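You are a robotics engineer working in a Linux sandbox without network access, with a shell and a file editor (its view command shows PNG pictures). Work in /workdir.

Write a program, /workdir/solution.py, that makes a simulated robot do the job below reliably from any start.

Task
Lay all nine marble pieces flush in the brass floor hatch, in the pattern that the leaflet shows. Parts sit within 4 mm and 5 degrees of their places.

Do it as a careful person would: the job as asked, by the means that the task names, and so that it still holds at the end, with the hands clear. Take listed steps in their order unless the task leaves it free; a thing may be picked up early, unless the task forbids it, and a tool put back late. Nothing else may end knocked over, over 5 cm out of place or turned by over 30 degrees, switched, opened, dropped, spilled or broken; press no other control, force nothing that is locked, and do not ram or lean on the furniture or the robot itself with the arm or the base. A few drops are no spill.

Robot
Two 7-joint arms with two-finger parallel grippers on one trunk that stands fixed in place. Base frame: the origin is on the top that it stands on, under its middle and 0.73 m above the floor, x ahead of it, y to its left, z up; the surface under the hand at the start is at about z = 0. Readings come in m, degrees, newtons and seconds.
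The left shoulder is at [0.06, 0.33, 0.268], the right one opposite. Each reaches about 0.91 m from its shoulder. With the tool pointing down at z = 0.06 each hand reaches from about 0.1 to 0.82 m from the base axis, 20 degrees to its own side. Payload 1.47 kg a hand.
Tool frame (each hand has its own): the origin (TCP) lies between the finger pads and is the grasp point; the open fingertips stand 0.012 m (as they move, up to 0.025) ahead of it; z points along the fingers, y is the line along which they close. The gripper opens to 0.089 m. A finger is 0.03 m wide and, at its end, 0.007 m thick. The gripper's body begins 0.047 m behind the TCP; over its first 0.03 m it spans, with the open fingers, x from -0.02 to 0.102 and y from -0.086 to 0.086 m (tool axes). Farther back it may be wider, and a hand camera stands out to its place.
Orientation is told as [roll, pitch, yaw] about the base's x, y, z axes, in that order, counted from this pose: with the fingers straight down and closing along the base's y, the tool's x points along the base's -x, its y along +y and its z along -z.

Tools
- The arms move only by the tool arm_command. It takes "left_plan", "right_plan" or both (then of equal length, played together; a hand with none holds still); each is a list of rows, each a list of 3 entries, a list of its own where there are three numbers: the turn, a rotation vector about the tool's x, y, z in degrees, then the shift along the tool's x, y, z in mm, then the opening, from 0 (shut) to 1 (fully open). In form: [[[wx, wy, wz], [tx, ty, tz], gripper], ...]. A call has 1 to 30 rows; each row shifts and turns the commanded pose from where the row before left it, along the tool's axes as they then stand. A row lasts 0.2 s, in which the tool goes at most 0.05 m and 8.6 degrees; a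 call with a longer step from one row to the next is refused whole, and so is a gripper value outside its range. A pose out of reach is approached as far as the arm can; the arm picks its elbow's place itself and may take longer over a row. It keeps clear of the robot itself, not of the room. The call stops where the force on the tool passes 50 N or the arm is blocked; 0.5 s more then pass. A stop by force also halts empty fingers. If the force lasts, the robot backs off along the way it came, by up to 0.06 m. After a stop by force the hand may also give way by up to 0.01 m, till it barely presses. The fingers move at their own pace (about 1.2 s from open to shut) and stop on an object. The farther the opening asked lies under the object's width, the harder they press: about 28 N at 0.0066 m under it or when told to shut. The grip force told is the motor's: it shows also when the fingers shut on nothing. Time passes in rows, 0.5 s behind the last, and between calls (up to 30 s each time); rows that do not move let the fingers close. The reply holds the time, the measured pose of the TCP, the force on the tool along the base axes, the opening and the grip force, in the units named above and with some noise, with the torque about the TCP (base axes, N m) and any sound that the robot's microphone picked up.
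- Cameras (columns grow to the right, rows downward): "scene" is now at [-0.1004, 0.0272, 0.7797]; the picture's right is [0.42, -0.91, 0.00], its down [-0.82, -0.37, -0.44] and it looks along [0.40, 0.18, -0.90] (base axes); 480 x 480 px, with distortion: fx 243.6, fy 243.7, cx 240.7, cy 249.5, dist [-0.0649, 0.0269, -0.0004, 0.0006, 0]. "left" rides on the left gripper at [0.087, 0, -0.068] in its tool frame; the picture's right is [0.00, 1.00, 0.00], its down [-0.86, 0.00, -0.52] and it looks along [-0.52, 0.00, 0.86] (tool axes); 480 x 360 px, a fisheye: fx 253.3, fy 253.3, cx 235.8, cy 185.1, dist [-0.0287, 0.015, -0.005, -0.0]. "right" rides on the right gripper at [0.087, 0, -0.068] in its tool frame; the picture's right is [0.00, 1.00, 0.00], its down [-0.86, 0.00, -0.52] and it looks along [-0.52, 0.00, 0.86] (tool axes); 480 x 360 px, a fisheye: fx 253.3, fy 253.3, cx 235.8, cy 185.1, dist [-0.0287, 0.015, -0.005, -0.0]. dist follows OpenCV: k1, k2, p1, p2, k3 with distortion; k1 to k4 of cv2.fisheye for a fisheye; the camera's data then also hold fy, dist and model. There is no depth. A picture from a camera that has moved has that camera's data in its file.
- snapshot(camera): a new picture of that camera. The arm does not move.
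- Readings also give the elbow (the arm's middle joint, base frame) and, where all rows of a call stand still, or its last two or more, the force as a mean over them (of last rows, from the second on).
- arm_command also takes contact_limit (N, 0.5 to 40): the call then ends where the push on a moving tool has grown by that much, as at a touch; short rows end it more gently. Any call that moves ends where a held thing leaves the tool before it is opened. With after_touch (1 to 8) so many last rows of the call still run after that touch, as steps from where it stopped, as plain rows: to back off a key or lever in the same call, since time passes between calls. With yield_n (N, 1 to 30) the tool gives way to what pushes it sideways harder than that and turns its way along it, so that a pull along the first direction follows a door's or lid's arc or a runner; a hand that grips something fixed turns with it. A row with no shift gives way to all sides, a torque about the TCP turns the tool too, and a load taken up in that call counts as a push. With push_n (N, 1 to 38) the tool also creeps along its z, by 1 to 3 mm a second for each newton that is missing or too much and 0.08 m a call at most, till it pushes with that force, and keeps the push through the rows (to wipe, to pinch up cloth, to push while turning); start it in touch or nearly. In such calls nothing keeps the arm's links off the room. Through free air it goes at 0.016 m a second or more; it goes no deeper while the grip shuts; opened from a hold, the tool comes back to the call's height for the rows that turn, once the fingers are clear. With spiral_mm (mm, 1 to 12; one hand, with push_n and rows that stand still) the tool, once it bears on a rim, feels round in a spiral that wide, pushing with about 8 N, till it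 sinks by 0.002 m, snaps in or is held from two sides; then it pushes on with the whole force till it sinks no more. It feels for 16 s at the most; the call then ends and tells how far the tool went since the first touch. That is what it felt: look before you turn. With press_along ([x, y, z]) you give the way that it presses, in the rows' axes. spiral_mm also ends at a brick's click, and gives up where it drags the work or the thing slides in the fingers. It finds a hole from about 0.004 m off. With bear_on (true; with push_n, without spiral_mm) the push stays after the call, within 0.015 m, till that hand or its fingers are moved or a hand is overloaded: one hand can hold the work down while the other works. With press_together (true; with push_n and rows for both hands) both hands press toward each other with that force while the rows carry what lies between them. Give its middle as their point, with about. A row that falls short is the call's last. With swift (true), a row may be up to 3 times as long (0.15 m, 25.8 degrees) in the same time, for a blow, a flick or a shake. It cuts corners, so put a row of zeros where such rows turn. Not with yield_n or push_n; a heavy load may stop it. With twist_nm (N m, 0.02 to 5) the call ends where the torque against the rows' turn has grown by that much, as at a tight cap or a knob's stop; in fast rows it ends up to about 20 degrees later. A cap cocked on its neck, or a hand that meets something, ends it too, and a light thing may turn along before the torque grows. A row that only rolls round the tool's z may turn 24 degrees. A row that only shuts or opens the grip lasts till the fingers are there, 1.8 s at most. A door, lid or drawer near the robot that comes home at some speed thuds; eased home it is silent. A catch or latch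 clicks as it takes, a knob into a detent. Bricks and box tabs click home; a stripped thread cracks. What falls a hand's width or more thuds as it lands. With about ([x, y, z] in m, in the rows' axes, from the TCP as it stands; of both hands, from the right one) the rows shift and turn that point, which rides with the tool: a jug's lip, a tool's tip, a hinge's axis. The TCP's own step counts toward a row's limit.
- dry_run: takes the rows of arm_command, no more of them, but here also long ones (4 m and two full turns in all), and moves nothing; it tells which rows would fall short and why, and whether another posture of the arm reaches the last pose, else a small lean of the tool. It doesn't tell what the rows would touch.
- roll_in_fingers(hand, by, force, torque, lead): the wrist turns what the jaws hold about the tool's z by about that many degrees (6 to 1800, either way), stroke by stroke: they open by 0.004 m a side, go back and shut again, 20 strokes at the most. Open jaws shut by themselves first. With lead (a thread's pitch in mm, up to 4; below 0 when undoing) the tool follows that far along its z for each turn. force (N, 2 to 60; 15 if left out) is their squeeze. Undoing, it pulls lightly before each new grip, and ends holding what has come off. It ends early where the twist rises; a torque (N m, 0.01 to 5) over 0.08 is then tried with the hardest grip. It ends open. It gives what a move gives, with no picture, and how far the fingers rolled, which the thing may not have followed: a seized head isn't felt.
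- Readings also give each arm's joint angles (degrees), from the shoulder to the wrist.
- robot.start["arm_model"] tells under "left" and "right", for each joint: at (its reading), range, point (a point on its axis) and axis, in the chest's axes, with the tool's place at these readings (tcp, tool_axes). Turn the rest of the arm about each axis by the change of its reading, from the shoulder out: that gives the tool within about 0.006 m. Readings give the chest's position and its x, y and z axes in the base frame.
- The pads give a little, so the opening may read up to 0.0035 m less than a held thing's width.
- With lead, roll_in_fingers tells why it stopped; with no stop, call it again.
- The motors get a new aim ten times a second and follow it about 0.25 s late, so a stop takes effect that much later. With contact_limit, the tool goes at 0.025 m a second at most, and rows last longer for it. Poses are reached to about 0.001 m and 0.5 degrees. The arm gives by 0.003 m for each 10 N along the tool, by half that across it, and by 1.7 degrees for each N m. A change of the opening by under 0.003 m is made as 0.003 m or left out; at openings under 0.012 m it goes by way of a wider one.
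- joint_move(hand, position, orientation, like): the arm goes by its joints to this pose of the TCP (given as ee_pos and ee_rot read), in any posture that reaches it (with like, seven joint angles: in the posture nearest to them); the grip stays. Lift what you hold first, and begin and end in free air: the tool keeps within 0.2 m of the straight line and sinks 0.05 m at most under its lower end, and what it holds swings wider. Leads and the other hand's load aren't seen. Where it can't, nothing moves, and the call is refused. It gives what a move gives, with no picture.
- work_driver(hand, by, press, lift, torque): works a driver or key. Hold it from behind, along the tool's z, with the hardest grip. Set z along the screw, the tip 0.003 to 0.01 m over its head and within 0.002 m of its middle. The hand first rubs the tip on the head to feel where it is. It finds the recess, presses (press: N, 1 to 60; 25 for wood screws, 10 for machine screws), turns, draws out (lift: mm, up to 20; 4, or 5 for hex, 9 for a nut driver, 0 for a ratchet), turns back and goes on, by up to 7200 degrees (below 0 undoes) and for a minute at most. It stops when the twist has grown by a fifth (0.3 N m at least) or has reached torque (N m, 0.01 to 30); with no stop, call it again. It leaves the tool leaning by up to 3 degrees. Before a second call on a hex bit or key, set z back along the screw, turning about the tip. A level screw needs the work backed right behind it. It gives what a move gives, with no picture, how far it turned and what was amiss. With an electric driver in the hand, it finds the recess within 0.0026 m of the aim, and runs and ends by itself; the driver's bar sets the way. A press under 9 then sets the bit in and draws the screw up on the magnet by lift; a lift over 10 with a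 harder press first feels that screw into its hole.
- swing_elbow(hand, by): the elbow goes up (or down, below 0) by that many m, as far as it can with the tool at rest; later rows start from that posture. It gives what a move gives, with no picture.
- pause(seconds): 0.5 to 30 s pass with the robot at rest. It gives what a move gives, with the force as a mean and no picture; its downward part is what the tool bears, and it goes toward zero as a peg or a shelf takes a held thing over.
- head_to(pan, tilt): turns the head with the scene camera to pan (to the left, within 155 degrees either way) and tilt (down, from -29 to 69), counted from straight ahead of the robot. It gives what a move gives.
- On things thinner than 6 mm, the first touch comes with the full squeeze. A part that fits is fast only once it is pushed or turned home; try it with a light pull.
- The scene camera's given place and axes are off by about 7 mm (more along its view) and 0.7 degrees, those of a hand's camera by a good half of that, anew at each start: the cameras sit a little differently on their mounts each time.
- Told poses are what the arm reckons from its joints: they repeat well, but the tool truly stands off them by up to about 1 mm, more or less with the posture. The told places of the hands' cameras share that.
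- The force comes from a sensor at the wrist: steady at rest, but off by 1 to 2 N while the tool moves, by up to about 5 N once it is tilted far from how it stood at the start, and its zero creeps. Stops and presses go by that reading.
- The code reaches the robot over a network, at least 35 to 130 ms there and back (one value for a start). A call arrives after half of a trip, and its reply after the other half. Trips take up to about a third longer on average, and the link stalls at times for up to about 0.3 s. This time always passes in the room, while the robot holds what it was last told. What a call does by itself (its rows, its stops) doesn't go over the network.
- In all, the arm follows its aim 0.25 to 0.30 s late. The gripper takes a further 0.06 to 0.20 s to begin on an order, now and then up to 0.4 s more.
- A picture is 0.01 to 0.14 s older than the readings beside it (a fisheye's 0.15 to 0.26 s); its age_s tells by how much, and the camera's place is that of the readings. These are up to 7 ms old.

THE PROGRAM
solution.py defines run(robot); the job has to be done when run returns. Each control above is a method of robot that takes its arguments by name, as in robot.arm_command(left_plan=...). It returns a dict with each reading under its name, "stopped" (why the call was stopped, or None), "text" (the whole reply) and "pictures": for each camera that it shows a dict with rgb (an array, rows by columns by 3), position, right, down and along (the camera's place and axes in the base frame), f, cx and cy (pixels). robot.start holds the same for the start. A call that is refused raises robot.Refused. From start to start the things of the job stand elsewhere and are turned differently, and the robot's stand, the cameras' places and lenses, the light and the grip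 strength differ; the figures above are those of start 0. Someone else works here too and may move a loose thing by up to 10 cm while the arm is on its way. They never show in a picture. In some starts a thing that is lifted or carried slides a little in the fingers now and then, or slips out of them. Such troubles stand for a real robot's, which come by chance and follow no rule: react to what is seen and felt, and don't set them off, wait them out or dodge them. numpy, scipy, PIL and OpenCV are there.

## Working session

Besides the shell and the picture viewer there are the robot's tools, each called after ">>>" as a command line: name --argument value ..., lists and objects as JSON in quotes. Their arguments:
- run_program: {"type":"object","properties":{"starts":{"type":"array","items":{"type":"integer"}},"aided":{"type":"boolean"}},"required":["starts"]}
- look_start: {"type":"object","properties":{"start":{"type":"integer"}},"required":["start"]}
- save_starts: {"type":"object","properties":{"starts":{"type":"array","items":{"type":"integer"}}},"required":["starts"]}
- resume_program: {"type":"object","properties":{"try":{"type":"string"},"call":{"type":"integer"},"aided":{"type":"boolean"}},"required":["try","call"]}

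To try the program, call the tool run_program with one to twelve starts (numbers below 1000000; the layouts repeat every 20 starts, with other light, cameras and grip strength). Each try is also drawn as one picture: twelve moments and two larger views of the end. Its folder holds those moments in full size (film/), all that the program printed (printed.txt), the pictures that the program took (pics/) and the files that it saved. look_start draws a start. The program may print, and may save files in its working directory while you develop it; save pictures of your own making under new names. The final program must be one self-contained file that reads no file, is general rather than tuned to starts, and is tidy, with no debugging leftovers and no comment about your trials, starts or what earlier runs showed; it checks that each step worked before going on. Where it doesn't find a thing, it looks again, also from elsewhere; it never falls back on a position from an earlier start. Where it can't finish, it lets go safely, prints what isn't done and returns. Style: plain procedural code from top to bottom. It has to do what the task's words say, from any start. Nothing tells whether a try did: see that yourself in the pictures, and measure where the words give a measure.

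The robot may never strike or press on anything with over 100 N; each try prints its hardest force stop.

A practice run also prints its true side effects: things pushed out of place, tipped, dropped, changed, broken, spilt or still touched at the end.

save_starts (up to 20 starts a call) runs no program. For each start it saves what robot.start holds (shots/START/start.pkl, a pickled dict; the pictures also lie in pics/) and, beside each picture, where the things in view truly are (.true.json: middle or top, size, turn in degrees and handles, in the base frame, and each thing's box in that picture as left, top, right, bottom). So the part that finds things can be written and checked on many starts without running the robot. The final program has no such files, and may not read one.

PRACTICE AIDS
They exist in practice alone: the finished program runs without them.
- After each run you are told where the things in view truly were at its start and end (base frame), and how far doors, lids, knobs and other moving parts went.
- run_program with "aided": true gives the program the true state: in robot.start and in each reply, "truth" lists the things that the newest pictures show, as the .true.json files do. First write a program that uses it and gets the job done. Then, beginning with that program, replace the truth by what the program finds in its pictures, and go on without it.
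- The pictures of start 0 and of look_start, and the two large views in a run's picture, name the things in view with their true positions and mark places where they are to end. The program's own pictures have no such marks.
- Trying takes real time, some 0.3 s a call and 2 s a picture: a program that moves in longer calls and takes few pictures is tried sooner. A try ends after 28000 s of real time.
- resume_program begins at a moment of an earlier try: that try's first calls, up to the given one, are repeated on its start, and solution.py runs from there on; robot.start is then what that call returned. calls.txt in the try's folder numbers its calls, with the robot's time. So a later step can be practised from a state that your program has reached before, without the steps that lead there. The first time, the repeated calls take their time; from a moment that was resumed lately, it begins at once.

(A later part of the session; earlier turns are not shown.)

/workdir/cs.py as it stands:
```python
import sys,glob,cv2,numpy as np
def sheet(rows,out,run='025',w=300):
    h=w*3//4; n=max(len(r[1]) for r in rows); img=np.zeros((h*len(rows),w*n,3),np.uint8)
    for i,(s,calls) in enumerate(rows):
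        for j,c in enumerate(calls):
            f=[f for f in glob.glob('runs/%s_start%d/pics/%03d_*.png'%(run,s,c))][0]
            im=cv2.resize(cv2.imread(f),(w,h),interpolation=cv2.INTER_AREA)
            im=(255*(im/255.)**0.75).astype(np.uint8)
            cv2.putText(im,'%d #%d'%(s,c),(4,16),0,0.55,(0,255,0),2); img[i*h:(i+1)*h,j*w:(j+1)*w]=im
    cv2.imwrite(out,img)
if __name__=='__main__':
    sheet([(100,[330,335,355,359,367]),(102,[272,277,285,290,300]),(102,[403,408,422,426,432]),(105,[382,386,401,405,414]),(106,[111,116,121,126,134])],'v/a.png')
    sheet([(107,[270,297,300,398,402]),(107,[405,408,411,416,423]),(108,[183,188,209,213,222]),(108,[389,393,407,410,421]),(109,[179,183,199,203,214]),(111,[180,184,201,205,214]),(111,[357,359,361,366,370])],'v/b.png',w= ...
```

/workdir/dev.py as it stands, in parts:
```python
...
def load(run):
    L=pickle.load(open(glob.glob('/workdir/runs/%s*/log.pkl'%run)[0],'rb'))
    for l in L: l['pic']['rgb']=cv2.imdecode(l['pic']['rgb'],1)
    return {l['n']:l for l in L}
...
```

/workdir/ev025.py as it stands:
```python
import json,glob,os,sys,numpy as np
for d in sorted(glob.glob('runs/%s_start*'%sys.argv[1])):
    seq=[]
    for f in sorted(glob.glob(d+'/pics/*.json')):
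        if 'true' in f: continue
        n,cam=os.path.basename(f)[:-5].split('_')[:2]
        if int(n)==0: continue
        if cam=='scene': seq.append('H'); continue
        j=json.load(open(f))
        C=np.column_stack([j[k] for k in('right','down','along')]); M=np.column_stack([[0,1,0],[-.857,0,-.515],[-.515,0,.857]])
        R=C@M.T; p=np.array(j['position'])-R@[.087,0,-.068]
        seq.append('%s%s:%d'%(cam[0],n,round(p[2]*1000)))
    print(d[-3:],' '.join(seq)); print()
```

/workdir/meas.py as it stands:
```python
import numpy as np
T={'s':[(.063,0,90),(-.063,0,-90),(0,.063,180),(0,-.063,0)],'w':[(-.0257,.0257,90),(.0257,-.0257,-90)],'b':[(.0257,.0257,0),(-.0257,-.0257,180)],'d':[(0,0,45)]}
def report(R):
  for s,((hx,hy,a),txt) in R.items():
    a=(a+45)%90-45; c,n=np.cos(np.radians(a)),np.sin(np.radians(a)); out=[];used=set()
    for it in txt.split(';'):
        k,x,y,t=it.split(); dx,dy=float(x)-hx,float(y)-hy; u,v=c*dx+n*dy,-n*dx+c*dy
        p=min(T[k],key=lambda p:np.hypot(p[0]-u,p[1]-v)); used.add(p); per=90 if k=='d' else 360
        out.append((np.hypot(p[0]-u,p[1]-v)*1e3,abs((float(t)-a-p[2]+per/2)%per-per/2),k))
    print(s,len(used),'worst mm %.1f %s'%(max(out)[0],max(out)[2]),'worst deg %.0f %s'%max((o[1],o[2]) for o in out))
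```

View /workdir/runs/045_start309/film.png

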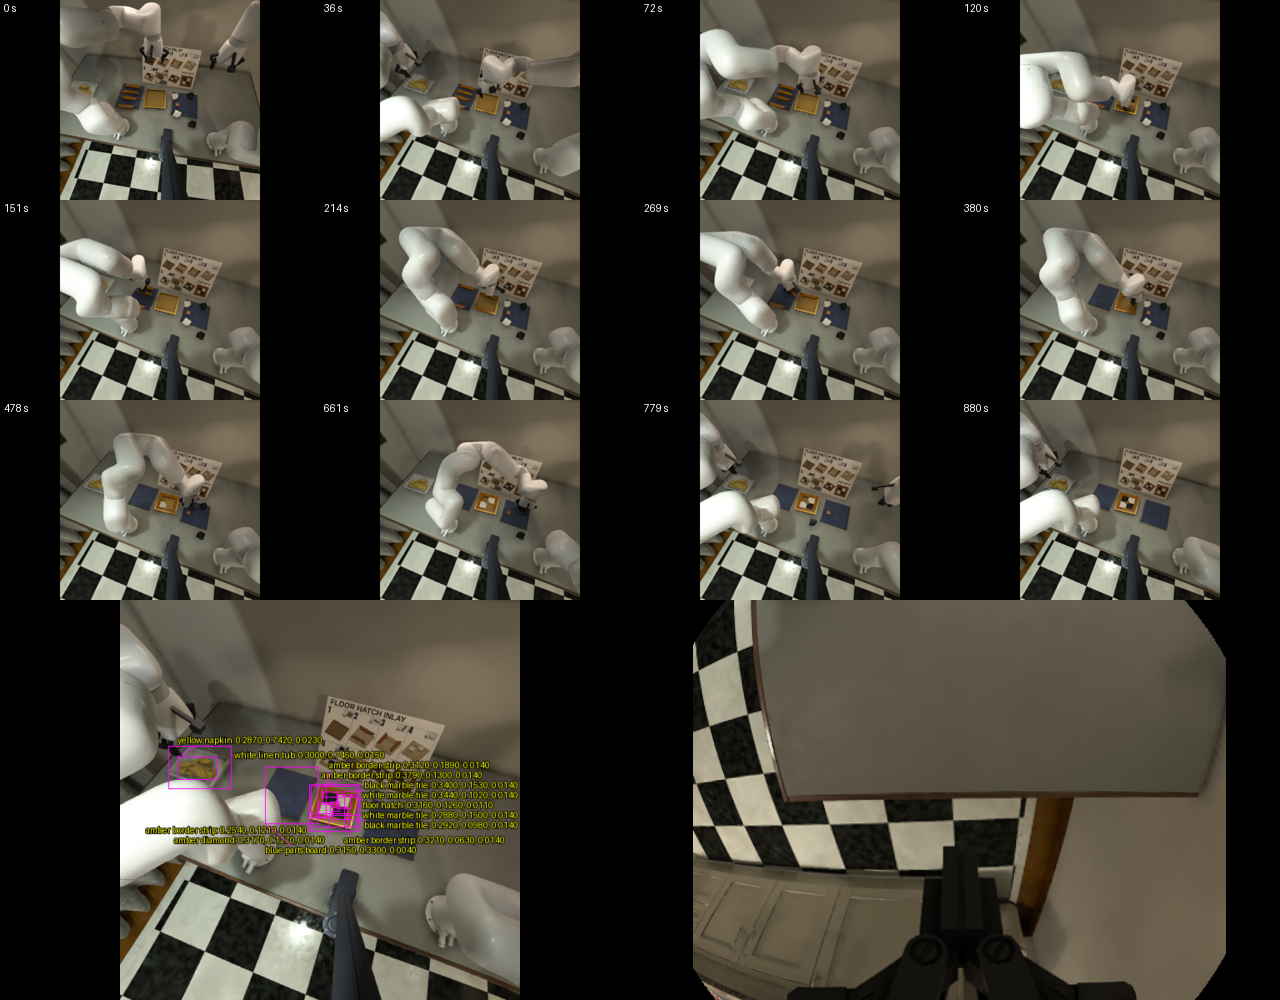

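>>> run_program --starts '[312,313,314,315,316,317,318,319,330,342,365,389]'

```text
start 312: the program ran to its end; ended at 702 s after 460 calls; force stops 0; side effects: none; picture: runs/046_start312/film.png
truly, at the start (base frame, m): floor hatch middle [0.338, 0.17, 0.011], turned 168.0 degrees; amber border strip middle [0.235, 0.398, 0.016], turned -88.0 degrees; white marble tile middle [0.211, 0.001, 0.016], turned 146.0 degrees; amber border strip middle [0.291, 0.4, 0.016], turned 92.0 degrees; black marble tile middle [0.369, -0.15, 0.016], turned -26.0 degrees; amber border strip middle [0.347, 0.402, 0.016], turned -88.0 degrees; white marble tile middle [0.414, -0.009, 0.014], turned -143.0 degrees; amber border strip middle [0.431, 0.436, 0.015], turned 85.0 degrees; black marble tile middle [0.223, -0.142, 0.016], turned 14.0 degrees; amber diamond middle [0.305, -0.055, 0.016], turned -90.0 degrees; leaflet middle [0.602, 0.169, 0.133], turned -89.0 degrees; blue parts board middle [0.319, 0.401, 0.004], turned -88.0 degrees; blue parts board middle [0.305, -0.055, 0.004], turned -90.0 degrees
truly, at the end (base frame, m): floor hatch middle [0.338, 0.17, 0.011], turned 168.0 degrees; amber border strip middle [0.324, 0.108, 0.014], turned -12.0 degrees; white marble tile middle [0.358, 0.139, 0.014], turned -102.0 degrees; amber border strip middle [0.276, 0.183, 0.014], turned -102.0 degrees; black marble tile middle [0.306, 0.15, 0.014], turned 168.0 degrees; amber border strip middle [0.399, 0.157, 0.014], turned 78.0 degrees; white marble tile middle [0.318, 0.201, 0.014], turned 78.0 degrees; amber border strip middle [0.351, 0.232, 0.014], turned 168.0 degrees; black marble tile middle [0.368, 0.189, 0.014], turned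 -12.0 degrees; amber diamond middle [0.339, 0.17, 0.014], turned -57.0 degrees; yellow napkin middle [0.287, 0.792, 0.023], its own corners [[0.274, 0.802, 0.007], [0.323, 0.727, 0.005], [0.292, 0.756, 0.046], [0.3, 0.844, 0.005]], 15% lying open; blue parts board middle [0.319, 0.401, 0.004], turned -88.0 degrees; white linen tub middle [0.3, 0.795, 0.015], turned -90.0 degrees
All nine pieces are laid.

start 313: the program ran to its end; ended at 633 s after 404 calls; force stops 0; side effects: none; picture: runs/046_start313/film.png
truly, at the start (base frame, m): floor hatch middle [0.331, 0.058, 0.011], turned -92.0 degrees; amber border strip middle [0.213, 0.26, 0.016], turned 54.0 degrees; white marble tile middle [0.227, -0.117, 0.016], turned -56.0 degrees; amber border strip middle [0.295, 0.292, 0.016], turned 85.0 degrees; black marble tile middle [0.365, -0.266, 0.016], turned 30.0 degrees; amber border strip middle [0.351, 0.287, 0.016], turned -95.0 degrees; white marble tile middle [0.401, -0.099, 0.016], turned -25.0 degrees; amber border strip middle [0.428, 0.333, 0.016], turned -104.0 degrees; black marble tile middle [0.217, -0.304, 0.008], turned -51.0 degrees; amber diamond middle [0.312, -0.163, 0.016], turned -98.0 degrees; leaflet middle [0.596, 0.067, 0.133], turned -91.0 degrees; blue parts board middle [0.312, -0.163, 0.004], turned -98.0 degrees; blue parts board middle [0.323, 0.289, 0.004], turned -95.0 degrees
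truly, at the end (base frame, m): floor hatch middle [0.331, 0.058, 0.011], turned -92.0 degrees; amber border strip middle [0.329, -0.005, 0.014], turned -2.0 degrees; white marble tile middle [0.356, 0.032, 0.014], turned -92.0 degrees; amber border strip middle [0.333, 0.121, 0.014], turned 178.0 degrees; black marble tile middle [0.304, 0.033, 0.014], turned 178.0 degrees; amber border strip middle [0.268, 0.06, 0.014], turned -92.0 degrees; white marble tile middle [0.307, 0.085, 0.014], turned 88.0 degrees; amber border strip middle [0.394, 0.056, 0.014], turned 88.0 degrees; black marble tile middle [0.358, 0.082, 0.014], turned -2.0 degrees; amber diamond middle [0.331, 0.058, 0.014], turned -47.0 degrees; yellow napkin middle [0.287, 0.692, 0.023], its own corners [[0.274, 0.702, 0.007], [0.323, 0.627, 0.005], [0.292, 0.656, 0.046], [0.3, 0.744, 0.005]], 15% lying open; white linen tub middle [0.3, 0.695, 0.015], turned -90.0 degrees; blue parts board middle [0.323, 0.289, 0.004], turned -95.0 degrees
All nine pieces are laid.

start 314: the program ran to its end; ended at 645 s after 406 calls; force stops 0; side effects: none; picture: runs/046_start314/film.png
truly, at the start (base frame, m): floor hatch middle [0.343, 0.173, 0.011], turned -92.0 degrees; amber border strip middle [0.231, 0.38, 0.016], turned -90.0 degrees; white marble tile middle [0.247, -0.001, 0.016], turned 106.0 degrees; amber border strip middle [0.286, 0.408, 0.016], turned -91.0 degrees; black marble tile middle [0.395, -0.135, 0.016], turned 86.0 degrees; amber border strip middle [0.343, 0.38, 0.016], turned -90.0 degrees; white marble tile middle [0.418, -0.024, 0.014], turned 88.0 degrees; amber border strip middle [0.399, 0.38, 0.016], turned -90.0 degrees; black marble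 tile middle [0.178, -0.228, 0.008], turned -2.0 degrees; amber diamond middle [0.305, -0.044, 0.016], turned -97.0 degrees; leaflet middle [0.59, 0.199, 0.133], turned -83.0 degrees; blue parts board middle [0.315, 0.38, 0.004], turned -90.0 degrees; blue parts board middle [0.305, -0.044, 0.004], turned -97.0 degrees
truly, at the end (base frame, m): floor hatch middle [0.343, 0.173, 0.011], turned -92.0 degrees; amber border strip middle [0.34, 0.11, 0.014], turned -2.0 degrees; white marble tile middle [0.318, 0.199, 0.014], turned 88.0 degrees; amber border strip middle [0.28, 0.176, 0.014], turned -92.0 degrees; black marble tile middle [0.316, 0.148, 0.014], turned 178.0 degrees; amber border strip middle [0.406, 0.17, 0.014], turned 88.0 degrees; white marble tile middle [0.368, 0.146, 0.014], turned -92.0 degrees; amber border strip middle [0.345, 0.236, 0.014], turned 178.0 degrees; black marble tile middle [0.37, 0.196, 0.014], turned -2.0 degrees; amber diamond middle [0.344, 0.172, 0.014], turned -47.0 degrees; yellow napkin middle [0.287, 0.792, 0.023], its own corners [[0.274, 0.802, 0.007], [0.323, 0.727, 0.005], [0.292, 0.756, 0.046], [0.3, 0.844, 0.005]], 15% lying open; blue parts board middle [0.315, 0.38, 0.004], turned -90.0 degrees; white linen tub middle [0.3, 0.795, 0.015], turned -90.0 degrees
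All nine pieces are laid.

start 315: the program ran to its end; ended at 611 s after 394 calls; force stops 0; side effects: none; picture: runs/046_start315/film.png
truly, at the start (base frame, m): floor hatch middle [0.3, 0.215, 0.011], turned -90.0 degrees; amber border strip middle [0.2, 0.485, 0.015], turned 110.0 degrees; white marble tile middle [0.228, 0.014, 0.016], turned 63.0 degrees; amber border strip middle [0.287, 0.43, 0.016], turned 90.0 degrees; black marble tile middle [0.389, -0.054, 0.016], turned 43.0 degrees; amber border strip middle [0.343, 0.43, 0.016], turned -90.0 degrees; white marble tile middle [0.399, 0.073, 0.016], turned -148.0 degrees; amber border strip middle [0.421, 0.377, 0.016], turned 98.0 degrees; black marble tile middle [0.205, -0.094, 0.015], turned 80.0 degrees; amber diamond middle [0.294, -0.007, 0.016], turned 152.0 degrees; leaflet middle [0.598, 0.21, 0.133], turned -85.0 degrees; blue parts board middle [0.315, 0.43, 0.004], turned -90.0 degrees; blue parts board middle [0.304, 0.003, 0.004], turned -95.0 degrees
truly, at the end (base frame, m): floor hatch middle [0.3, 0.215, 0.011], turned -90.0 degrees; amber border strip middle [0.3, 0.152, 0.014], turned 0.0 degrees; white marble tile middle [0.274, 0.241, 0.014], turned 90.0 degrees; amber border strip middle [0.237, 0.215, 0.014], turned -90.0 degrees; black marble tile middle [0.274, 0.189, 0.014], turned -180.0 degrees; amber border strip middle [0.363, 0.214, 0.014], turned 90.0 degrees; white marble tile middle [0.326, 0.189, 0.014], turned -90.0 degrees; amber border strip middle [0.3, 0.278, 0.014], turned -180.0 degrees; black marble tile middle [0.326, 0.24, 0.014], turned 0.0 degrees; amber diamond middle [0.299, 0.215, 0.014], turned 45.0 degrees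; blue parts board middle [0.315, 0.43, 0.004], turned -90.0 degrees; yellow napkin middle [0.287, 0.842, 0.023], its own corners [[0.274, 0.852, 0.007], [0.323, 0.777, 0.005], [0.292, 0.806, 0.046], [0.3, 0.894, 0.005]], 15% lying open; white linen tub middle [0.3, 0.845, 0.015], turned -90.0 degrees
All nine pieces are laid.

start 316: the program ran to its end; ended at 611 s after 390 calls; force stops 0; side effects: none; picture: runs/046_start316/film.png
truly, at the start (base frame, m): floor hatch middle [0.347, 0.068, 0.011], turned 173.0 degrees; amber border strip middle [0.231, 0.28, 0.016], turned -90.0 degrees; white marble tile middle [0.247, -0.106, 0.016], turned 6.0 degrees; amber border strip middle [0.287, 0.28, 0.016], turned 90.0 degrees; black marble tile middle [0.324, -0.224, 0.016], turned 48.0 degrees; amber border strip middle [0.343, 0.28, 0.016], turned -90.0 degrees; white marble tile middle [0.373, -0.118, 0.016], turned 56.0 degrees; amber border strip middle [0.399, 0.28, 0.016], turned -90.0 degrees; black marble tile middle [0.232, -0.254, 0.016], turned -8.0 degrees; amber diamond middle [0.313, -0.159, 0.016], turned -84.0 degrees; leaflet middle [0.585, 0.011, 0.133], turned -90.0 degrees; blue parts board middle [0.313, -0.159, 0.004], turned -84.0 degrees; blue parts board middle [0.315, 0.28, 0.004], turned -90.0 degrees
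truly, at the end (base frame, m): floor hatch middle [0.347, 0.068, 0.011], turned 173.0 degrees; amber border strip middle [0.34, 0.005, 0.014], turned -7.0 degrees; white marble tile middle [0.324, 0.097, 0.014], turned 83.0 degrees; amber border strip middle [0.285, 0.075, 0.014], turned -97.0 degrees; black marble tile middle [0.32, 0.045, 0.014], turned 173.0 degrees; amber border strip middle [0.41, 0.06, 0.014], turned 83.0 degrees; white marble tile middle [0.37, 0.038, 0.014], turned -97.0 degrees; amber border strip middle [0.356, 0.13, 0.014], turned 173.0 degrees; black marble tile middle [0.375, 0.09, 0.014], turned -7.0 degrees; amber diamond middle [0.347, 0.068, 0.014], turned 38.0 degrees; yellow napkin middle [0.287, 0.692, 0.023], its own corners [[0.274, 0.702, 0.007], [0.323, 0.627, 0.005], [0.292, 0.656, 0.046], [0.3, 0.744, 0.005]], 15% lying open; white linen tub middle [0.3, 0.695, 0.015], turned -90.0 degrees; blue parts board middle [0.315, 0.28, 0.004], turned -90.0 degrees
All nine pieces are laid.

start 317: the program ran to its end; ended at 571 s after 361 calls; force stops 0; side effects: none; picture: runs/046_start317/film.png
truly, at the start (base frame, m): floor hatch middle [0.324, 0.156, 0.011], turned -92.0 degrees; amber border strip middle [0.231, 0.411, 0.016], turned -98.0 degrees; white marble tile middle [0.244, -0.014, 0.016], turned 40.0 degrees; amber border strip middle [0.282, 0.358, 0.016], turned 77.0 degrees; black marble tile middle [0.403, -0.106, 0.016], turned -124.0 degrees; amber border strip middle [0.342, 0.396, 0.016], turned -98.0 degrees; white marble tile middle [0.414, 0.001, 0.015], turned -94.0 degrees; amber border strip middle [0.416, 0.367, 0.016], turned 88.0 degrees; black marble tile middle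 [0.25, -0.214, 0.008], turned -131.0 degrees; amber diamond middle [0.309, -0.048, 0.016], turned -90.0 degrees; leaflet middle [0.566, 0.129, 0.133], turned -86.0 degrees; blue parts board middle [0.309, -0.048, 0.004], turned -90.0 degrees; blue parts board middle [0.315, 0.4, 0.004], turned -98.0 degrees
truly, at the end (base frame, m): floor hatch middle [0.324, 0.156, 0.011], turned -92.0 degrees; amber border strip middle [0.326, 0.219, 0.014], turned 178.0 degrees; white marble tile middle [0.298, 0.182, 0.014], turned 88.0 degrees; amber border strip middle [0.261, 0.158, 0.014], turned -92.0 degrees; black marble tile middle [0.297, 0.13, 0.014], turned 178.0 degrees; amber border strip middle [0.387, 0.154, 0.014], turned 88.0 degrees; white marble tile middle [0.349, 0.129, 0.014], turned -92.0 degrees; amber border strip middle [0.322, 0.093, 0.014], turned -2.0 degrees; black marble tile middle [0.35, 0.181, 0.014], turned -2.0 degrees; amber diamond middle [0.325, 0.156, 0.014], turned 42.0 degrees; yellow napkin middle [0.287, 0.792, 0.023], its own corners [[0.274, 0.802, 0.007], [0.323, 0.727, 0.005], [0.292, 0.756, 0.046], [0.3, 0.844, 0.005]], 15% lying open; blue parts board middle [0.315, 0.4, 0.004], turned -98.0 degrees; white linen tub middle [0.3, 0.795, 0.015], turned -90.0 degrees
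All nine pieces are laid.

start 318: the program ran to its end; ended at 641 s after 394 calls; force stops 0; side effects: none; picture: runs/046_start318/film.png
truly, at the start (base frame, m): floor hatch middle [0.309, 0.133, 0.011], turned -94.0 degrees; amber border strip middle [0.231, 0.33, 0.016], turned -90.0 degrees; white marble tile middle [0.275, -0.017, 0.016], turned 41.0 degrees; amber border strip middle [0.287, 0.33, 0.016], turned 90.0 degrees; black marble tile middle [0.396, -0.205, 0.016], turned 37.0 degrees; amber border strip middle [0.343, 0.33, 0.016], turned -90.0 degrees; white marble tile middle [0.394, -0.014, 0.016], turned -99.0 degrees; amber border strip middle [0.42, 0.315, 0.016], turned -68.0 degrees; black marble tile middle [0.243, -0.2, 0.016], turned 113.0 degrees; amber diamond middle [0.305, -0.105, 0.016], turned -90.0 degrees; blue parts board middle [0.305, -0.105, 0.004], turned -90.0 degrees; leaflet middle [0.598, 0.1, 0.133], turned -89.0 degrees; blue parts board middle [0.315, 0.33, 0.004], turned -90.0 degrees
truly, at the end (base frame, m): floor hatch middle [0.309, 0.133, 0.011], turned -94.0 degrees; amber border strip middle [0.304, 0.07, 0.014], turned -4.0 degrees; white marble tile middle [0.284, 0.16, 0.014], turned 86.0 degrees; amber border strip middle [0.246, 0.136, 0.014], turned -94.0 degrees; black marble tile middle [0.281, 0.108, 0.014], turned 176.0 degrees; amber border strip middle [0.372, 0.129, 0.014], turned 86.0 degrees; white marble tile middle [0.333, 0.105, 0.014], turned -94.0 degrees; amber border strip middle [0.313, 0.196, 0.014], turned 176.0 degrees; black marble tile middle [0.336, 0.157, 0.014], turned -4.0 degrees; amber diamond middle [0.309, 0.132, 0.014], turned 42.0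 degrees; yellow napkin middle [0.287, 0.742, 0.023], its own corners [[0.274, 0.752, 0.007], [0.323, 0.677, 0.005], [0.292, 0.706, 0.046], [0.3, 0.794, 0.005]], 15% lying open; white linen tub middle [0.3, 0.745, 0.015], turned -90.0 degrees; blue parts board middle [0.315, 0.33, 0.004], turned -90.0 degrees
All nine pieces are laid.

start 319: the program ran to its end; ended at 648 s after 406 calls; force stops 0; side effects: none; picture: runs/046_start319/film.png
truly, at the start (base frame, m): floor hatch middle [0.3, 0.165, 0.011], turned -90.0 degrees; amber border strip middle [0.198, 0.324, 0.015], turned 52.0 degrees; white marble tile middle [0.207, 0.029, 0.016], turned 38.0 degrees; amber border strip middle [0.287, 0.38, 0.016], turned 90.0 degrees; black marble tile middle [0.339, -0.141, 0.016], turned -72.0 degrees; amber border strip middle [0.343, 0.38, 0.016], turned -90.0 degrees; white marble tile middle [0.402, 0.006, 0.016], turned -44.0 degrees; amber border strip middle [0.399, 0.38, 0.016], turned -90.0 degrees; black marble tile middle [0.241, -0.146, 0.016], turned -113.0 degrees; amber diamond middle [0.292, 0.019, 0.016], turned -85.0 degrees; leaflet middle [0.568, 0.193, 0.133], turned -89.0 degrees; blue parts board middle [0.305, -0.055, 0.004], turned -90.0 degrees; blue parts board middle [0.315, 0.38, 0.004], turned -90.0 degrees
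truly, at the end (base frame, m): floor hatch middle [0.3, 0.165, 0.011], turned -90.0 degrees; amber border strip middle [0.3, 0.102, 0.014], turned 0.0 degrees; white marble tile middle [0.274, 0.191, 0.014], turned 90.0 degrees; amber border strip middle [0.237, 0.166, 0.014], turned -90.0 degrees; black marble tile middle [0.274, 0.139, 0.014], turned 180.0 degrees; amber border strip middle [0.363, 0.164, 0.014], turned 90.0 degrees; white marble tile middle [0.326, 0.139, 0.014], turned -90.0 degrees; amber border strip middle [0.301, 0.228, 0.014], turned 180.0 degrees; black marble tile middle [0.326, 0.19, 0.014], turned 0.0 degrees; amber diamond middle [0.3, 0.165, 0.014], turned -45.0 degrees; yellow napkin middle [0.287, 0.792, 0.023], its own corners [[0.274, 0.802, 0.007], [0.323, 0.727, 0.005], [0.292, 0.756, 0.046], [0.3, 0.844, 0.005]], 15% lying open; blue parts board middle [0.315, 0.38, 0.004], turned -90.0 degrees; white linen tub middle [0.3, 0.795, 0.015], turned -90.0 degrees
All nine pieces are laid.

start 330: the program ran to its end; ended at 575 s after 365 calls; force stops 0; side effects: none; picture: runs/046_start330/film.png
truly, at the start (base frame, m): floor hatch middle [0.359, 0.173, 0.011], turned 90.0 degrees; amber border strip middle [0.222, 0.428, 0.016], turned 69.0 degrees; white marble tile middle [0.291, 0.028, 0.016], turned -150.0 degrees; amber border strip middle [0.281, 0.393, 0.016], turned 87.0 degrees; black marble tile middle [0.405, -0.114, 0.016], turned 105.0 degrees; amber border strip middle [0.361, 0.386, 0.016], turned -97.0 degrees; white marble tile middle [0.394, 0.002, 0.016], turned 71.0 degrees; amber border strip middle [0.417, 0.473, 0.016], turned 88.0 degrees; black marble tile middle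 [0.108, -0.171, 0.008], turned 126.0 degrees; amber diamond middle [0.305, -0.055, 0.016], turned -90.0 degrees; leaflet middle [0.578, 0.232, 0.133], turned -86.0 degrees; blue parts board middle [0.309, 0.391, 0.004], turned -93.0 degrees; blue parts board middle [0.305, -0.055, 0.004], turned -90.0 degrees
truly, at the end (base frame, m): floor hatch middle [0.359, 0.173, 0.011], turned 90.0 degrees; amber border strip middle [0.36, 0.11, 0.014], turned 0.0 degrees; white marble tile middle [0.333, 0.2, 0.014], turned 90.0 degrees; amber border strip middle [0.296, 0.173, 0.014], turned -90.0 degrees; black marble tile middle [0.333, 0.147, 0.014], turned -180.0 degrees; amber border strip middle [0.422, 0.174, 0.014], turned 90.0 degrees; white marble tile middle [0.385, 0.148, 0.014], turned -90.0 degrees; amber border strip middle [0.359, 0.237, 0.014], turned -180.0 degrees; black marble tile middle [0.384, 0.199, 0.014], turned 0.0 degrees; amber diamond middle [0.359, 0.173, 0.014], turned 136.0 degrees; yellow napkin middle [0.287, 0.792, 0.023], its own corners [[0.274, 0.802, 0.007], [0.323, 0.727, 0.005], [0.292, 0.756, 0.046], [0.3, 0.844, 0.005]], 15% lying open; blue parts board middle [0.309, 0.391, 0.004], turned -93.0 degrees; white linen tub middle [0.3, 0.795, 0.015], turned -90.0 degrees
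All nine pieces are laid.

start 342: the program ran to its end; ended at 657 s after 425 calls; force stops 0; side effects: none; picture: runs/046_start342/film.png
truly, at the start (base frame, m): floor hatch middle [0.333, 0.165, 0.011], turned -99.0 degrees; amber border strip middle [0.231, 0.38, 0.016], turned -90.0 degrees; white marble tile middle [0.271, 0.025, 0.016], turned 104.0 degrees; amber border strip middle [0.286, 0.411, 0.016], turned 91.0 degrees; black marble tile middle [0.283, -0.135, 0.016], turned 161.0 degrees; amber border strip middle [0.343, 0.38, 0.016], turned -90.0 degrees; white marble tile middle [0.381, -0.012, 0.016], turned 150.0 degrees; amber border strip middle [0.399, 0.38, 0.016], turned -90.0 degrees; black marble tile middle [0.125, -0.147, 0.008], turned -74.0 degrees; amber diamond middle [0.305, -0.055, 0.016], turned -90.0 degrees; leaflet middle [0.573, 0.221, 0.133], turned -84.0 degrees; blue parts board middle [0.305, -0.055, 0.004], turned -90.0 degrees; blue parts board middle [0.315, 0.38, 0.004], turned -90.0 degrees
truly, at the end (base frame, m): floor hatch middle [0.333, 0.165, 0.011], turned -99.0 degrees; amber border strip middle [0.323, 0.103, 0.014], turned -9.0 degrees; white marble tile middle [0.313, 0.195, 0.014], turned 81.0 degrees; amber border strip middle [0.271, 0.175, 0.014], turned -99.0 degrees; black marble tile middle [0.303, 0.143, 0.014], turned 171.0 degrees; amber border strip middle [0.396, 0.156, 0.014], turned 81.0 degrees; white marble tile middle [0.355, 0.135, 0.014], turned -99.0 degrees; amber border strip middle [0.343, 0.227, 0.014], turned 171.0 degrees; black marble tile middle [0.363, 0.187, 0.014], turned -9.0 degrees; amber diamond middle [0.334, 0.165, 0.014], turned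 -54.0 degrees; yellow napkin middle [0.287, 0.792, 0.023], its own corners [[0.274, 0.802, 0.007], [0.323, 0.727, 0.005], [0.292, 0.756, 0.046], [0.3, 0.844, 0.005]], 15% lying open; blue parts board middle [0.315, 0.38, 0.004], turned -90.0 degrees; white linen tub middle [0.3, 0.795, 0.015], turned -90.0 degrees
All nine pieces are laid.

start 365: the program ran to its end; ended at 680 s after 443 calls; force stops 0; side effects: none; picture: runs/046_start365/film.png
truly, at the start (base frame, m): floor hatch middle [0.31, 0.108, 0.011], turned -96.0 degrees; amber border strip middle [0.243, 0.346, 0.016], turned -77.0 degrees; white marble tile middle [0.225, -0.054, 0.016], turned -36.0 degrees; amber border strip middle [0.296, 0.38, 0.016], turned -75.0 degrees; black marble tile middle [0.393, -0.195, 0.016], turned 41.0 degrees; amber border strip middle [0.352, 0.372, 0.016], turned -77.0 degrees; white marble tile middle [0.338, -0.031, 0.016], turned -62.0 degrees; amber border strip middle [0.432, 0.414, 0.015], turned -91.0 degrees; black marble tile middle [0.193, -0.191, 0.014], turned 123.0 degrees; amber diamond middle [0.305, -0.105, 0.016], turned -90.0 degrees; leaflet middle [0.588, 0.083, 0.133], turned -95.0 degrees; blue parts board middle [0.325, 0.366, 0.004], turned -77.0 degrees; blue parts board middle [0.305, -0.105, 0.004], turned -90.0 degrees
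truly, at the end (base frame, m): floor hatch middle [0.31, 0.108, 0.011], turned -96.0 degrees; amber border strip middle [0.304, 0.045, 0.014], turned -6.0 degrees; white marble tile middle [0.333, 0.079, 0.014], turned -96.0 degrees; amber border strip middle [0.247, 0.114, 0.014], turned -96.0 degrees; black marble tile middle [0.281, 0.084, 0.014], turned 174.0 degrees; amber border strip middle [0.373, 0.101, 0.014], turned 84.0 degrees; white marble tile middle [0.286, 0.136, 0.014], turned 84.0 degrees; amber border strip middle [0.317, 0.171, 0.014], turned 174.0 degrees; black marble tile middle [0.338, 0.131, 0.014], turned -6.0 degrees; amber diamond middle [0.311, 0.108, 0.014], turned 39.0 degrees; yellow napkin middle [0.287, 0.742, 0.023], its own corners [[0.274, 0.752, 0.007], [0.323, 0.677, 0.005], [0.292, 0.706, 0.046], [0.3, 0.794, 0.005]], 15% lying open; white linen tub middle [0.3, 0.745, 0.015], turned -90.0 degrees; blue parts board middle [0.325, 0.366, 0.004], turned -77.0 degrees
All nine pieces are laid.

start 389: the program ran to its end; ended at 712 s after 451 calls; force stops 0; side effects: none; picture: runs/046_start389/film.png
truly, at the start (base frame, m): floor hatch middle [0.316, 0.126, 0.011], turned -86.0 degrees; amber border strip middle [0.214, 0.336, 0.016], turned 93.0 degrees; white marble tile middle [0.211, -0.054, 0.016], turned -19.0 degrees; amber border strip middle [0.287, 0.33, 0.016], turned 90.0 degrees; black marble tile middle [0.384, -0.149, 0.016], turned 29.0 degrees; amber border strip middle [0.343, 0.33, 0.016], turned -90.0 degrees; white marble tile middle [0.357, -0.025, 0.016], turned 17.0 degrees; amber border strip middle [0.399, 0.33, 0.016], turned -90.0 degrees; black marble tile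 middle [0.157, -0.168, 0.008], turned 170.0 degrees; amber diamond middle [0.289, -0.047, 0.016], turned -73.0 degrees; leaflet middle [0.552, 0.052, 0.133], turned -91.0 degrees; blue parts board middle [0.315, 0.33, 0.004], turned -90.0 degrees; blue parts board middle [0.305, -0.105, 0.004], turned -90.0 degrees
truly, at the end (base frame, m): floor hatch middle [0.249, 0.1, 0.011], turned -84.0 degrees; amber border strip middle [0.256, 0.038, 0.014], turned 6.0 degrees; white marble tile middle [0.221, 0.124, 0.014], turned 96.0 degrees; amber border strip middle [0.187, 0.093, 0.014], turned -84.0 degrees; black marble tile middle [0.273, 0.129, 0.014], turned 6.0 degrees; amber border strip middle [0.312, 0.107, 0.014], turned 96.0 degrees; white marble tile middle [0.278, 0.077, 0.014], turned -84.0 degrees; amber border strip middle [0.243, 0.163, 0.014], turned -174.0 degrees; black marble tile middle [0.227, 0.073, 0.014], turned -173.0 degrees; amber diamond middle [0.25, 0.101, 0.014], turned 53.0 degrees; yellow napkin middle [0.287, 0.742, 0.023], its own corners [[0.274, 0.752, 0.007], [0.323, 0.677, 0.005], [0.292, 0.706, 0.046], [0.3, 0.794, 0.005]], 15% lying open; white linen tub middle [0.3, 0.745, 0.015], turned -90.0 degrees; blue parts board middle [0.315, 0.33, 0.004], turned -90.0 degrees
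All nine pieces are laid.
```

```bash
cd /workdir && diff solution.py clean_v44.py && diff solution.py runs/046_start389/solution.py && echo same && cat > m046.py <<'E'
from meas import report
report({
312:((.338,.17,168),"s .324 .108 -12;w .358 .139 -102;s .276 .183 -102;b .306 .15 168;s .399 .157 78;w .318 .201 78;s .351 .232 168;b .368 .189 -12;d .339 .17 -57"),
313:((.331,.058,-92),"s .329 -.005 -2;w .356 .032 -92;s .333 .121 178;b .304 .033 178;s .268 .06 -92;w .307 .085 88;s .394 .056 88;b .358 .082 -2;d .331 .058 -47"),
314:((.343,.173,-92),"s .34 .11 -2;w .318 .199 88;s .28 .176 -92;b .316 .148 178;s .406 .17 88;w .368 .146 -92;s .345 .236 178;b .37 .196 -2;d .344 .172 -47"),
315:((.3,.215,-90),"s .3 .152 0;w .274 .241 90;s .237 .215 -90;b .274 .189 -180;s .363 .214 90;w .326 .189 -90;s .3 .278 -180;b .326 .24 0;d .299 .215 45"),
316:((.347,.068,173),"s .34 .005 -7;w .324 .097 83;s .285 .075 -97;b .32 .045 173;s .41 .06 83;w .37 .038 -97;s .356 .13 173;b .375 .09 -7;d .347 .068 38"),
317:((.324,.156,-92),"s .326 .219 178;w .298 .182 88;s .261 .158 -92;b .297 .13 178;s .387 .154 88;w .349 .129 -92;s .322 .093 -2;b .35 .181 -2;d .325 .156 42"),
318:((.309,.133,-94),"s .304 .07 -4;w .284 .16 86;s .246 .136 -94;b .281 .108 176;s .372 .129 86;w .333 .105 -94;s .313 .196 176;b .336 .157 -4;d .309 .132 42"),
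319:((.3,.165,-90),"s .3 .102 0;w .274 .191 90;s .237 .166 -90;b .274 .139 180;s .363 .164 90;w .326 .139 -90;s .301 .228 180;b .326 .19 0;d .3 .165 -45"),
330:((.359,.173,90),"s .36 .11 0;w .333 .2 90;s .296 .173 -90;b .333 .147 -180;s .422 .174 90;w .385 .148 -90;s .359 .237 -180;b .384 .199 0;d .359 .173 136"),
342:((.333,.165,-99),"s .323 .103 -9;w .313 .195 81;s .271 .175 -99;b .303 .143 171;s .396 .156 81;w .355 .135 -99;s .343 .227 171;b .363 .187 -9;d .334 .165 -54"),
365:((.31,.108,-96),"s .304 .045 -6;w .333 .079 -96;s .247 .114 -96;b .281 .084 174;s .373 .101 84;w .286 .136 84;s .317 .171 174;b .338 .131 -6;d .311 .108 39"),
389:((.249,.1,-84),"s .256 .038 6;w .221 .124 96;s .187 .093 -84;b .273 .129 6;s .312 .107 96;w .278 .077 -84;s .243 .163 -174;b .227 .073 -173;d .25 .101 53"),
})
E
python3 m046.py; python3 ev025.py 046 | grep -A0 '^389'; ls runs/046_start389 runs/046_start389/film; cat runs/046_start389/printed.txt | head; head -3 runs/046_start389/calls.txt
```

```text
same
312 9 worst mm 1.5 b worst deg 0 w
313 9 worst mm 0.9 b worst deg 0 w
314 9 worst mm 1.8 b worst deg 0 w
315 9 worst mm 1.0 s worst deg 0 w
316 9 worst mm 1.8 b worst deg 0 w
317 9 worst mm 1.3 w worst deg 1 d
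318 9 worst mm 1.4 s worst deg 1 d
319 9 worst mm 1.0 s worst deg 0 w
330 9 worst mm 1.3 w worst deg 1 d
342 9 worst mm 1.5 w worst deg 0 w
365 9 worst mm 1.4 b worst deg 0 w
389 9 worst mm 1.5 b worst deg 2 d
389 H r017:200 r021:100 r024:91 r028:150 H r042:199 r046:99 r049:89 r053:150 r057:260 r060:259 r063:260 l075:199 l078:100 l082:90 l085:150 l092:260 l095:260 l099:259 l103:152 l106:110 l108:80 l116:73 l118:57 l139:150 l141:109 l143:80 l150:73 l153:57 l173:150 l175:110 l177:81 l184:74 l186:60 l206:136 l208:102 l210:76 l224:150 l226:110 l228:80 l237:170 l240:170 l243:150 l245:110 l247:80 l257:74 l259:57 l278:148 l280:108 l283:78 l289:71 l291:56 l316:148 l318:108 l320:79 l328:72 l330:57 l356:146 l358:108 l360:78 l369:170 l372:171 l375:148 l377:107 l379:78 l388:170 l391:170 l394:148 l396:108 l398:78 l405:72 l407:56 r432:139 r434:100 r436:69 r446:73 r448:54 r461:149 r463:114 r465:80 r470:52 r473:73 r475:57 r488:130 r491:130 r494:129
runs/046_start389:
calls.txt
film
film.png
pics
printed.txt
solution.py

runs/046_start389/film:
00_0s.png
01_23s.png
02_51s.png
03_87s.png
04_127s.png
05_161s.png
06_234s.png
07_292s.png
08_412s.png
09_513s.png
10_669s.png
11_712s.png
All nine pieces are laid.
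1 1.0 s arm_command
2 4.0 s arm_command
3 7.4 s arm_command
```

View /workdir/runs/046_start389/film.png

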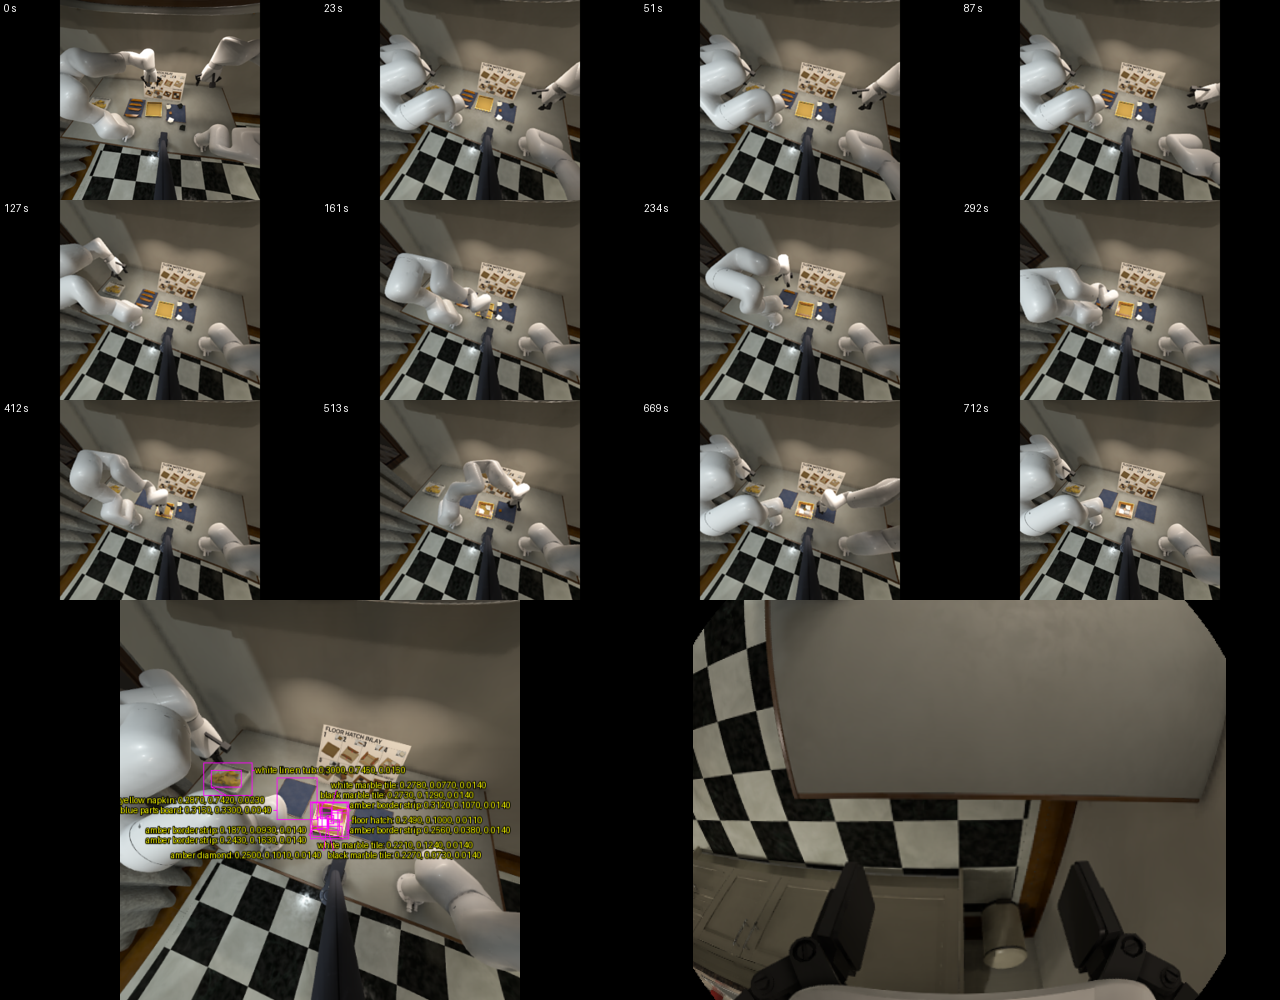

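```bash
cd /workdir && python3 - <<'E'
from cs import sheet
sheet([(389,[17,21,24,28]),(389,[42,46,49,53])],'v/a.png',run='046',w=300)
E
awk '$1>=15 && $1<=54' runs/046_start389/calls.txt | tr '\n' ';'; echo; echo
cat > picks.py <<'E'
import json,glob,os,sys,numpy as np
M=np.column_stack([[0,1,0],[-.857,0,-.515],[-.515,0,.857]])
for run in sys.argv[1:]:
  for d in sorted(glob.glob('runs/%s_start*'%run)):
    seq=[]
    for f in sorted(glob.glob(d+'/pics/*.json')):
        if 'true' in f: continue
        n,cam=os.path.basename(f)[:-5].split('_')[:2]
        if int(n)==0: continue
        if cam=='scene': seq.append((int(n),'H',0,None)); continue
        j=json.load(open(f)); R=np.column_stack([j[k] for k in('right','down','along')])@M.T
        p=np.array(j['position'])-R@[.087,0,-.068]; seq.append((int(n),cam[0],round(p[2]*1000),p))
    k=max(i for i,s in enumerate(seq) if s[2]>240 and s[0]<130)
    seq=seq[k+1:]; out=[];i=0
    while i<len(seq):
        z=[s[2] for s in seq[i:i+3]]
        if len(z)==3 and z[0]>z[1]+18 and z[1]>z[2]+15 and 118<z[0]<165:
            j=i+3; 
            while j<len(seq) and 0<seq[j][2]<100: j+=1
            rest=[s for s in seq[i+3:j]]
            out.append('ok' if rest and rest[-1][2]<66 and (len(rest)>1) else '[P%d-%d%s]'%(seq[i+2][0],seq[j][0] if j<len(seq) else 0,''.join(' %d:%d'%(s[0],s[2]) for s in rest))); i=j
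        else: out.append('%s%d:%d'%(seq[i][1],seq[i][0],seq[i][2])); i+=1
    print(d[-3:],' '.join(out[:-3]))
E
python3 picks.py 045 046
```

```text
15 26.6 s dry_run;16 28.6 s arm_command;17 28.9 s snapshot;18 29.0 s dry_run;19 32.2 s arm_command;20 32.2 s snapshot;21 32.3 s dry_run;22 34.7 s arm_command;23 34.8 s snapshot;24 36.6 s arm_command;25 40.0 s arm_command;26 42.6 s arm_command;27 44.0 s swing_elbow;28 45.1 s head_to;29 45.2 s snapshot;30 49.5 s arm_command;31 50.8 s swing_elbow;32 50.8 s dry_run;33 53.6 s arm_command;34 53.7 s snapshot;35 53.8 s dry_run;36 55.9 s arm_command;37 55.9 s snapshot;38 56.0 s dry_run;39 59.2 s arm_command;40 59.3 s snapshot;41 59.4 s dry_run;42 61.8 s arm_command;43 61.9 s snapshot;44 64.2 s dry_run;45 67.3 s arm_command;46 67.4 s snapshot;47 67.5 s dry_run;48 69.1 s arm_command;49 69.2 s snapshot;50 69.3 s dry_run;51 71.7 s arm_command;52 71.7 s snapshot;53 87.3 s arm_command;54 88.5 s arm_command;

300 ok ok ok ok ok ok ok ok ok
301 ok ok ok ok [P238-246] l246:171 l249:170 ok ok ok ok ok ok
302 ok ok ok ok ok ok ok ok ok ok
303 ok ok ok ok ok ok ok ok ok
304 ok ok ok ok ok ok ok ok ok
305 l76:170 l80:170 ok ok [P161-177] ok l215:143 l227:170 l230:170 ok ok ok ok ok [P457-486] [P491-503] ok ok
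306 ok ok [P153-159] ok ok ok [P267-279] r279:147 ok ok ok ok
307 ok ok ok ok ok ok ok ok ok
308 ok ok ok [P199-214] ok ok ok ok ok ok ok
309 ok [P115-124] l124:170 l128:170 ok [P170-179] l179:170 l182:171 ok [P224-237] ok ok [P313-322] l322:170 l325:170 ok [P371-379] l379:171 l382:170 l385:170 l389:170 l392:260 l398:260 l401:260 r410:260 r414:259 r417:259 [P424-438] l438:150 l441:170 l444:170 ok [P489-531 498:72] ok ok
310 ok ok ok ok ok ok ok ok [P372-381 376:52] r381:170 r385:169 ok
311 ok ok ok [P187-192] [P197-211] ok ok ok ok ok ok
312 ok ok ok [P199-213] ok ok ok [P337-346] r346:170 r349:170 ok [P393-402] ok ok ok
313 ok ok [P152-161] l161:170 l164:171 ok ok ok ok ok [P371-383] ok ok
314 ok ok ok ok ok ok ok [P363-376] ok [P407-410] ok
315 ok ok ok [P183-189] ok ok ok ok [P346-364] ok ok
316 ok ok ok ok ok ok ok ok ok
317 ok ok ok ok ok ok ok ok ok
318 ok ok ok l182:150 l184:110 l186:108 [P196-202] ok ok ok ok [P356-365] r365:170 r368:170 ok ok
319 ok ok ok ok [P223-237] ok ok ok ok ok ok
330 ok ok ok ok ok ok ok ok ok
342 ok ok ok ok ok ok ok r369:140 r372:140 [P392-405] ok ok
365 ok ok [P149-158] l158:170 l162:170 ok ok ok ok ok r388:142 r390:104 r406:135 ok ok
389 ok ok ok [P210-224] [P228-237] l237:170 l240:170 ok ok ok [P360-369] l369:170 l372:171 [P379-388] l388:170 l391:170 ok ok ok
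```

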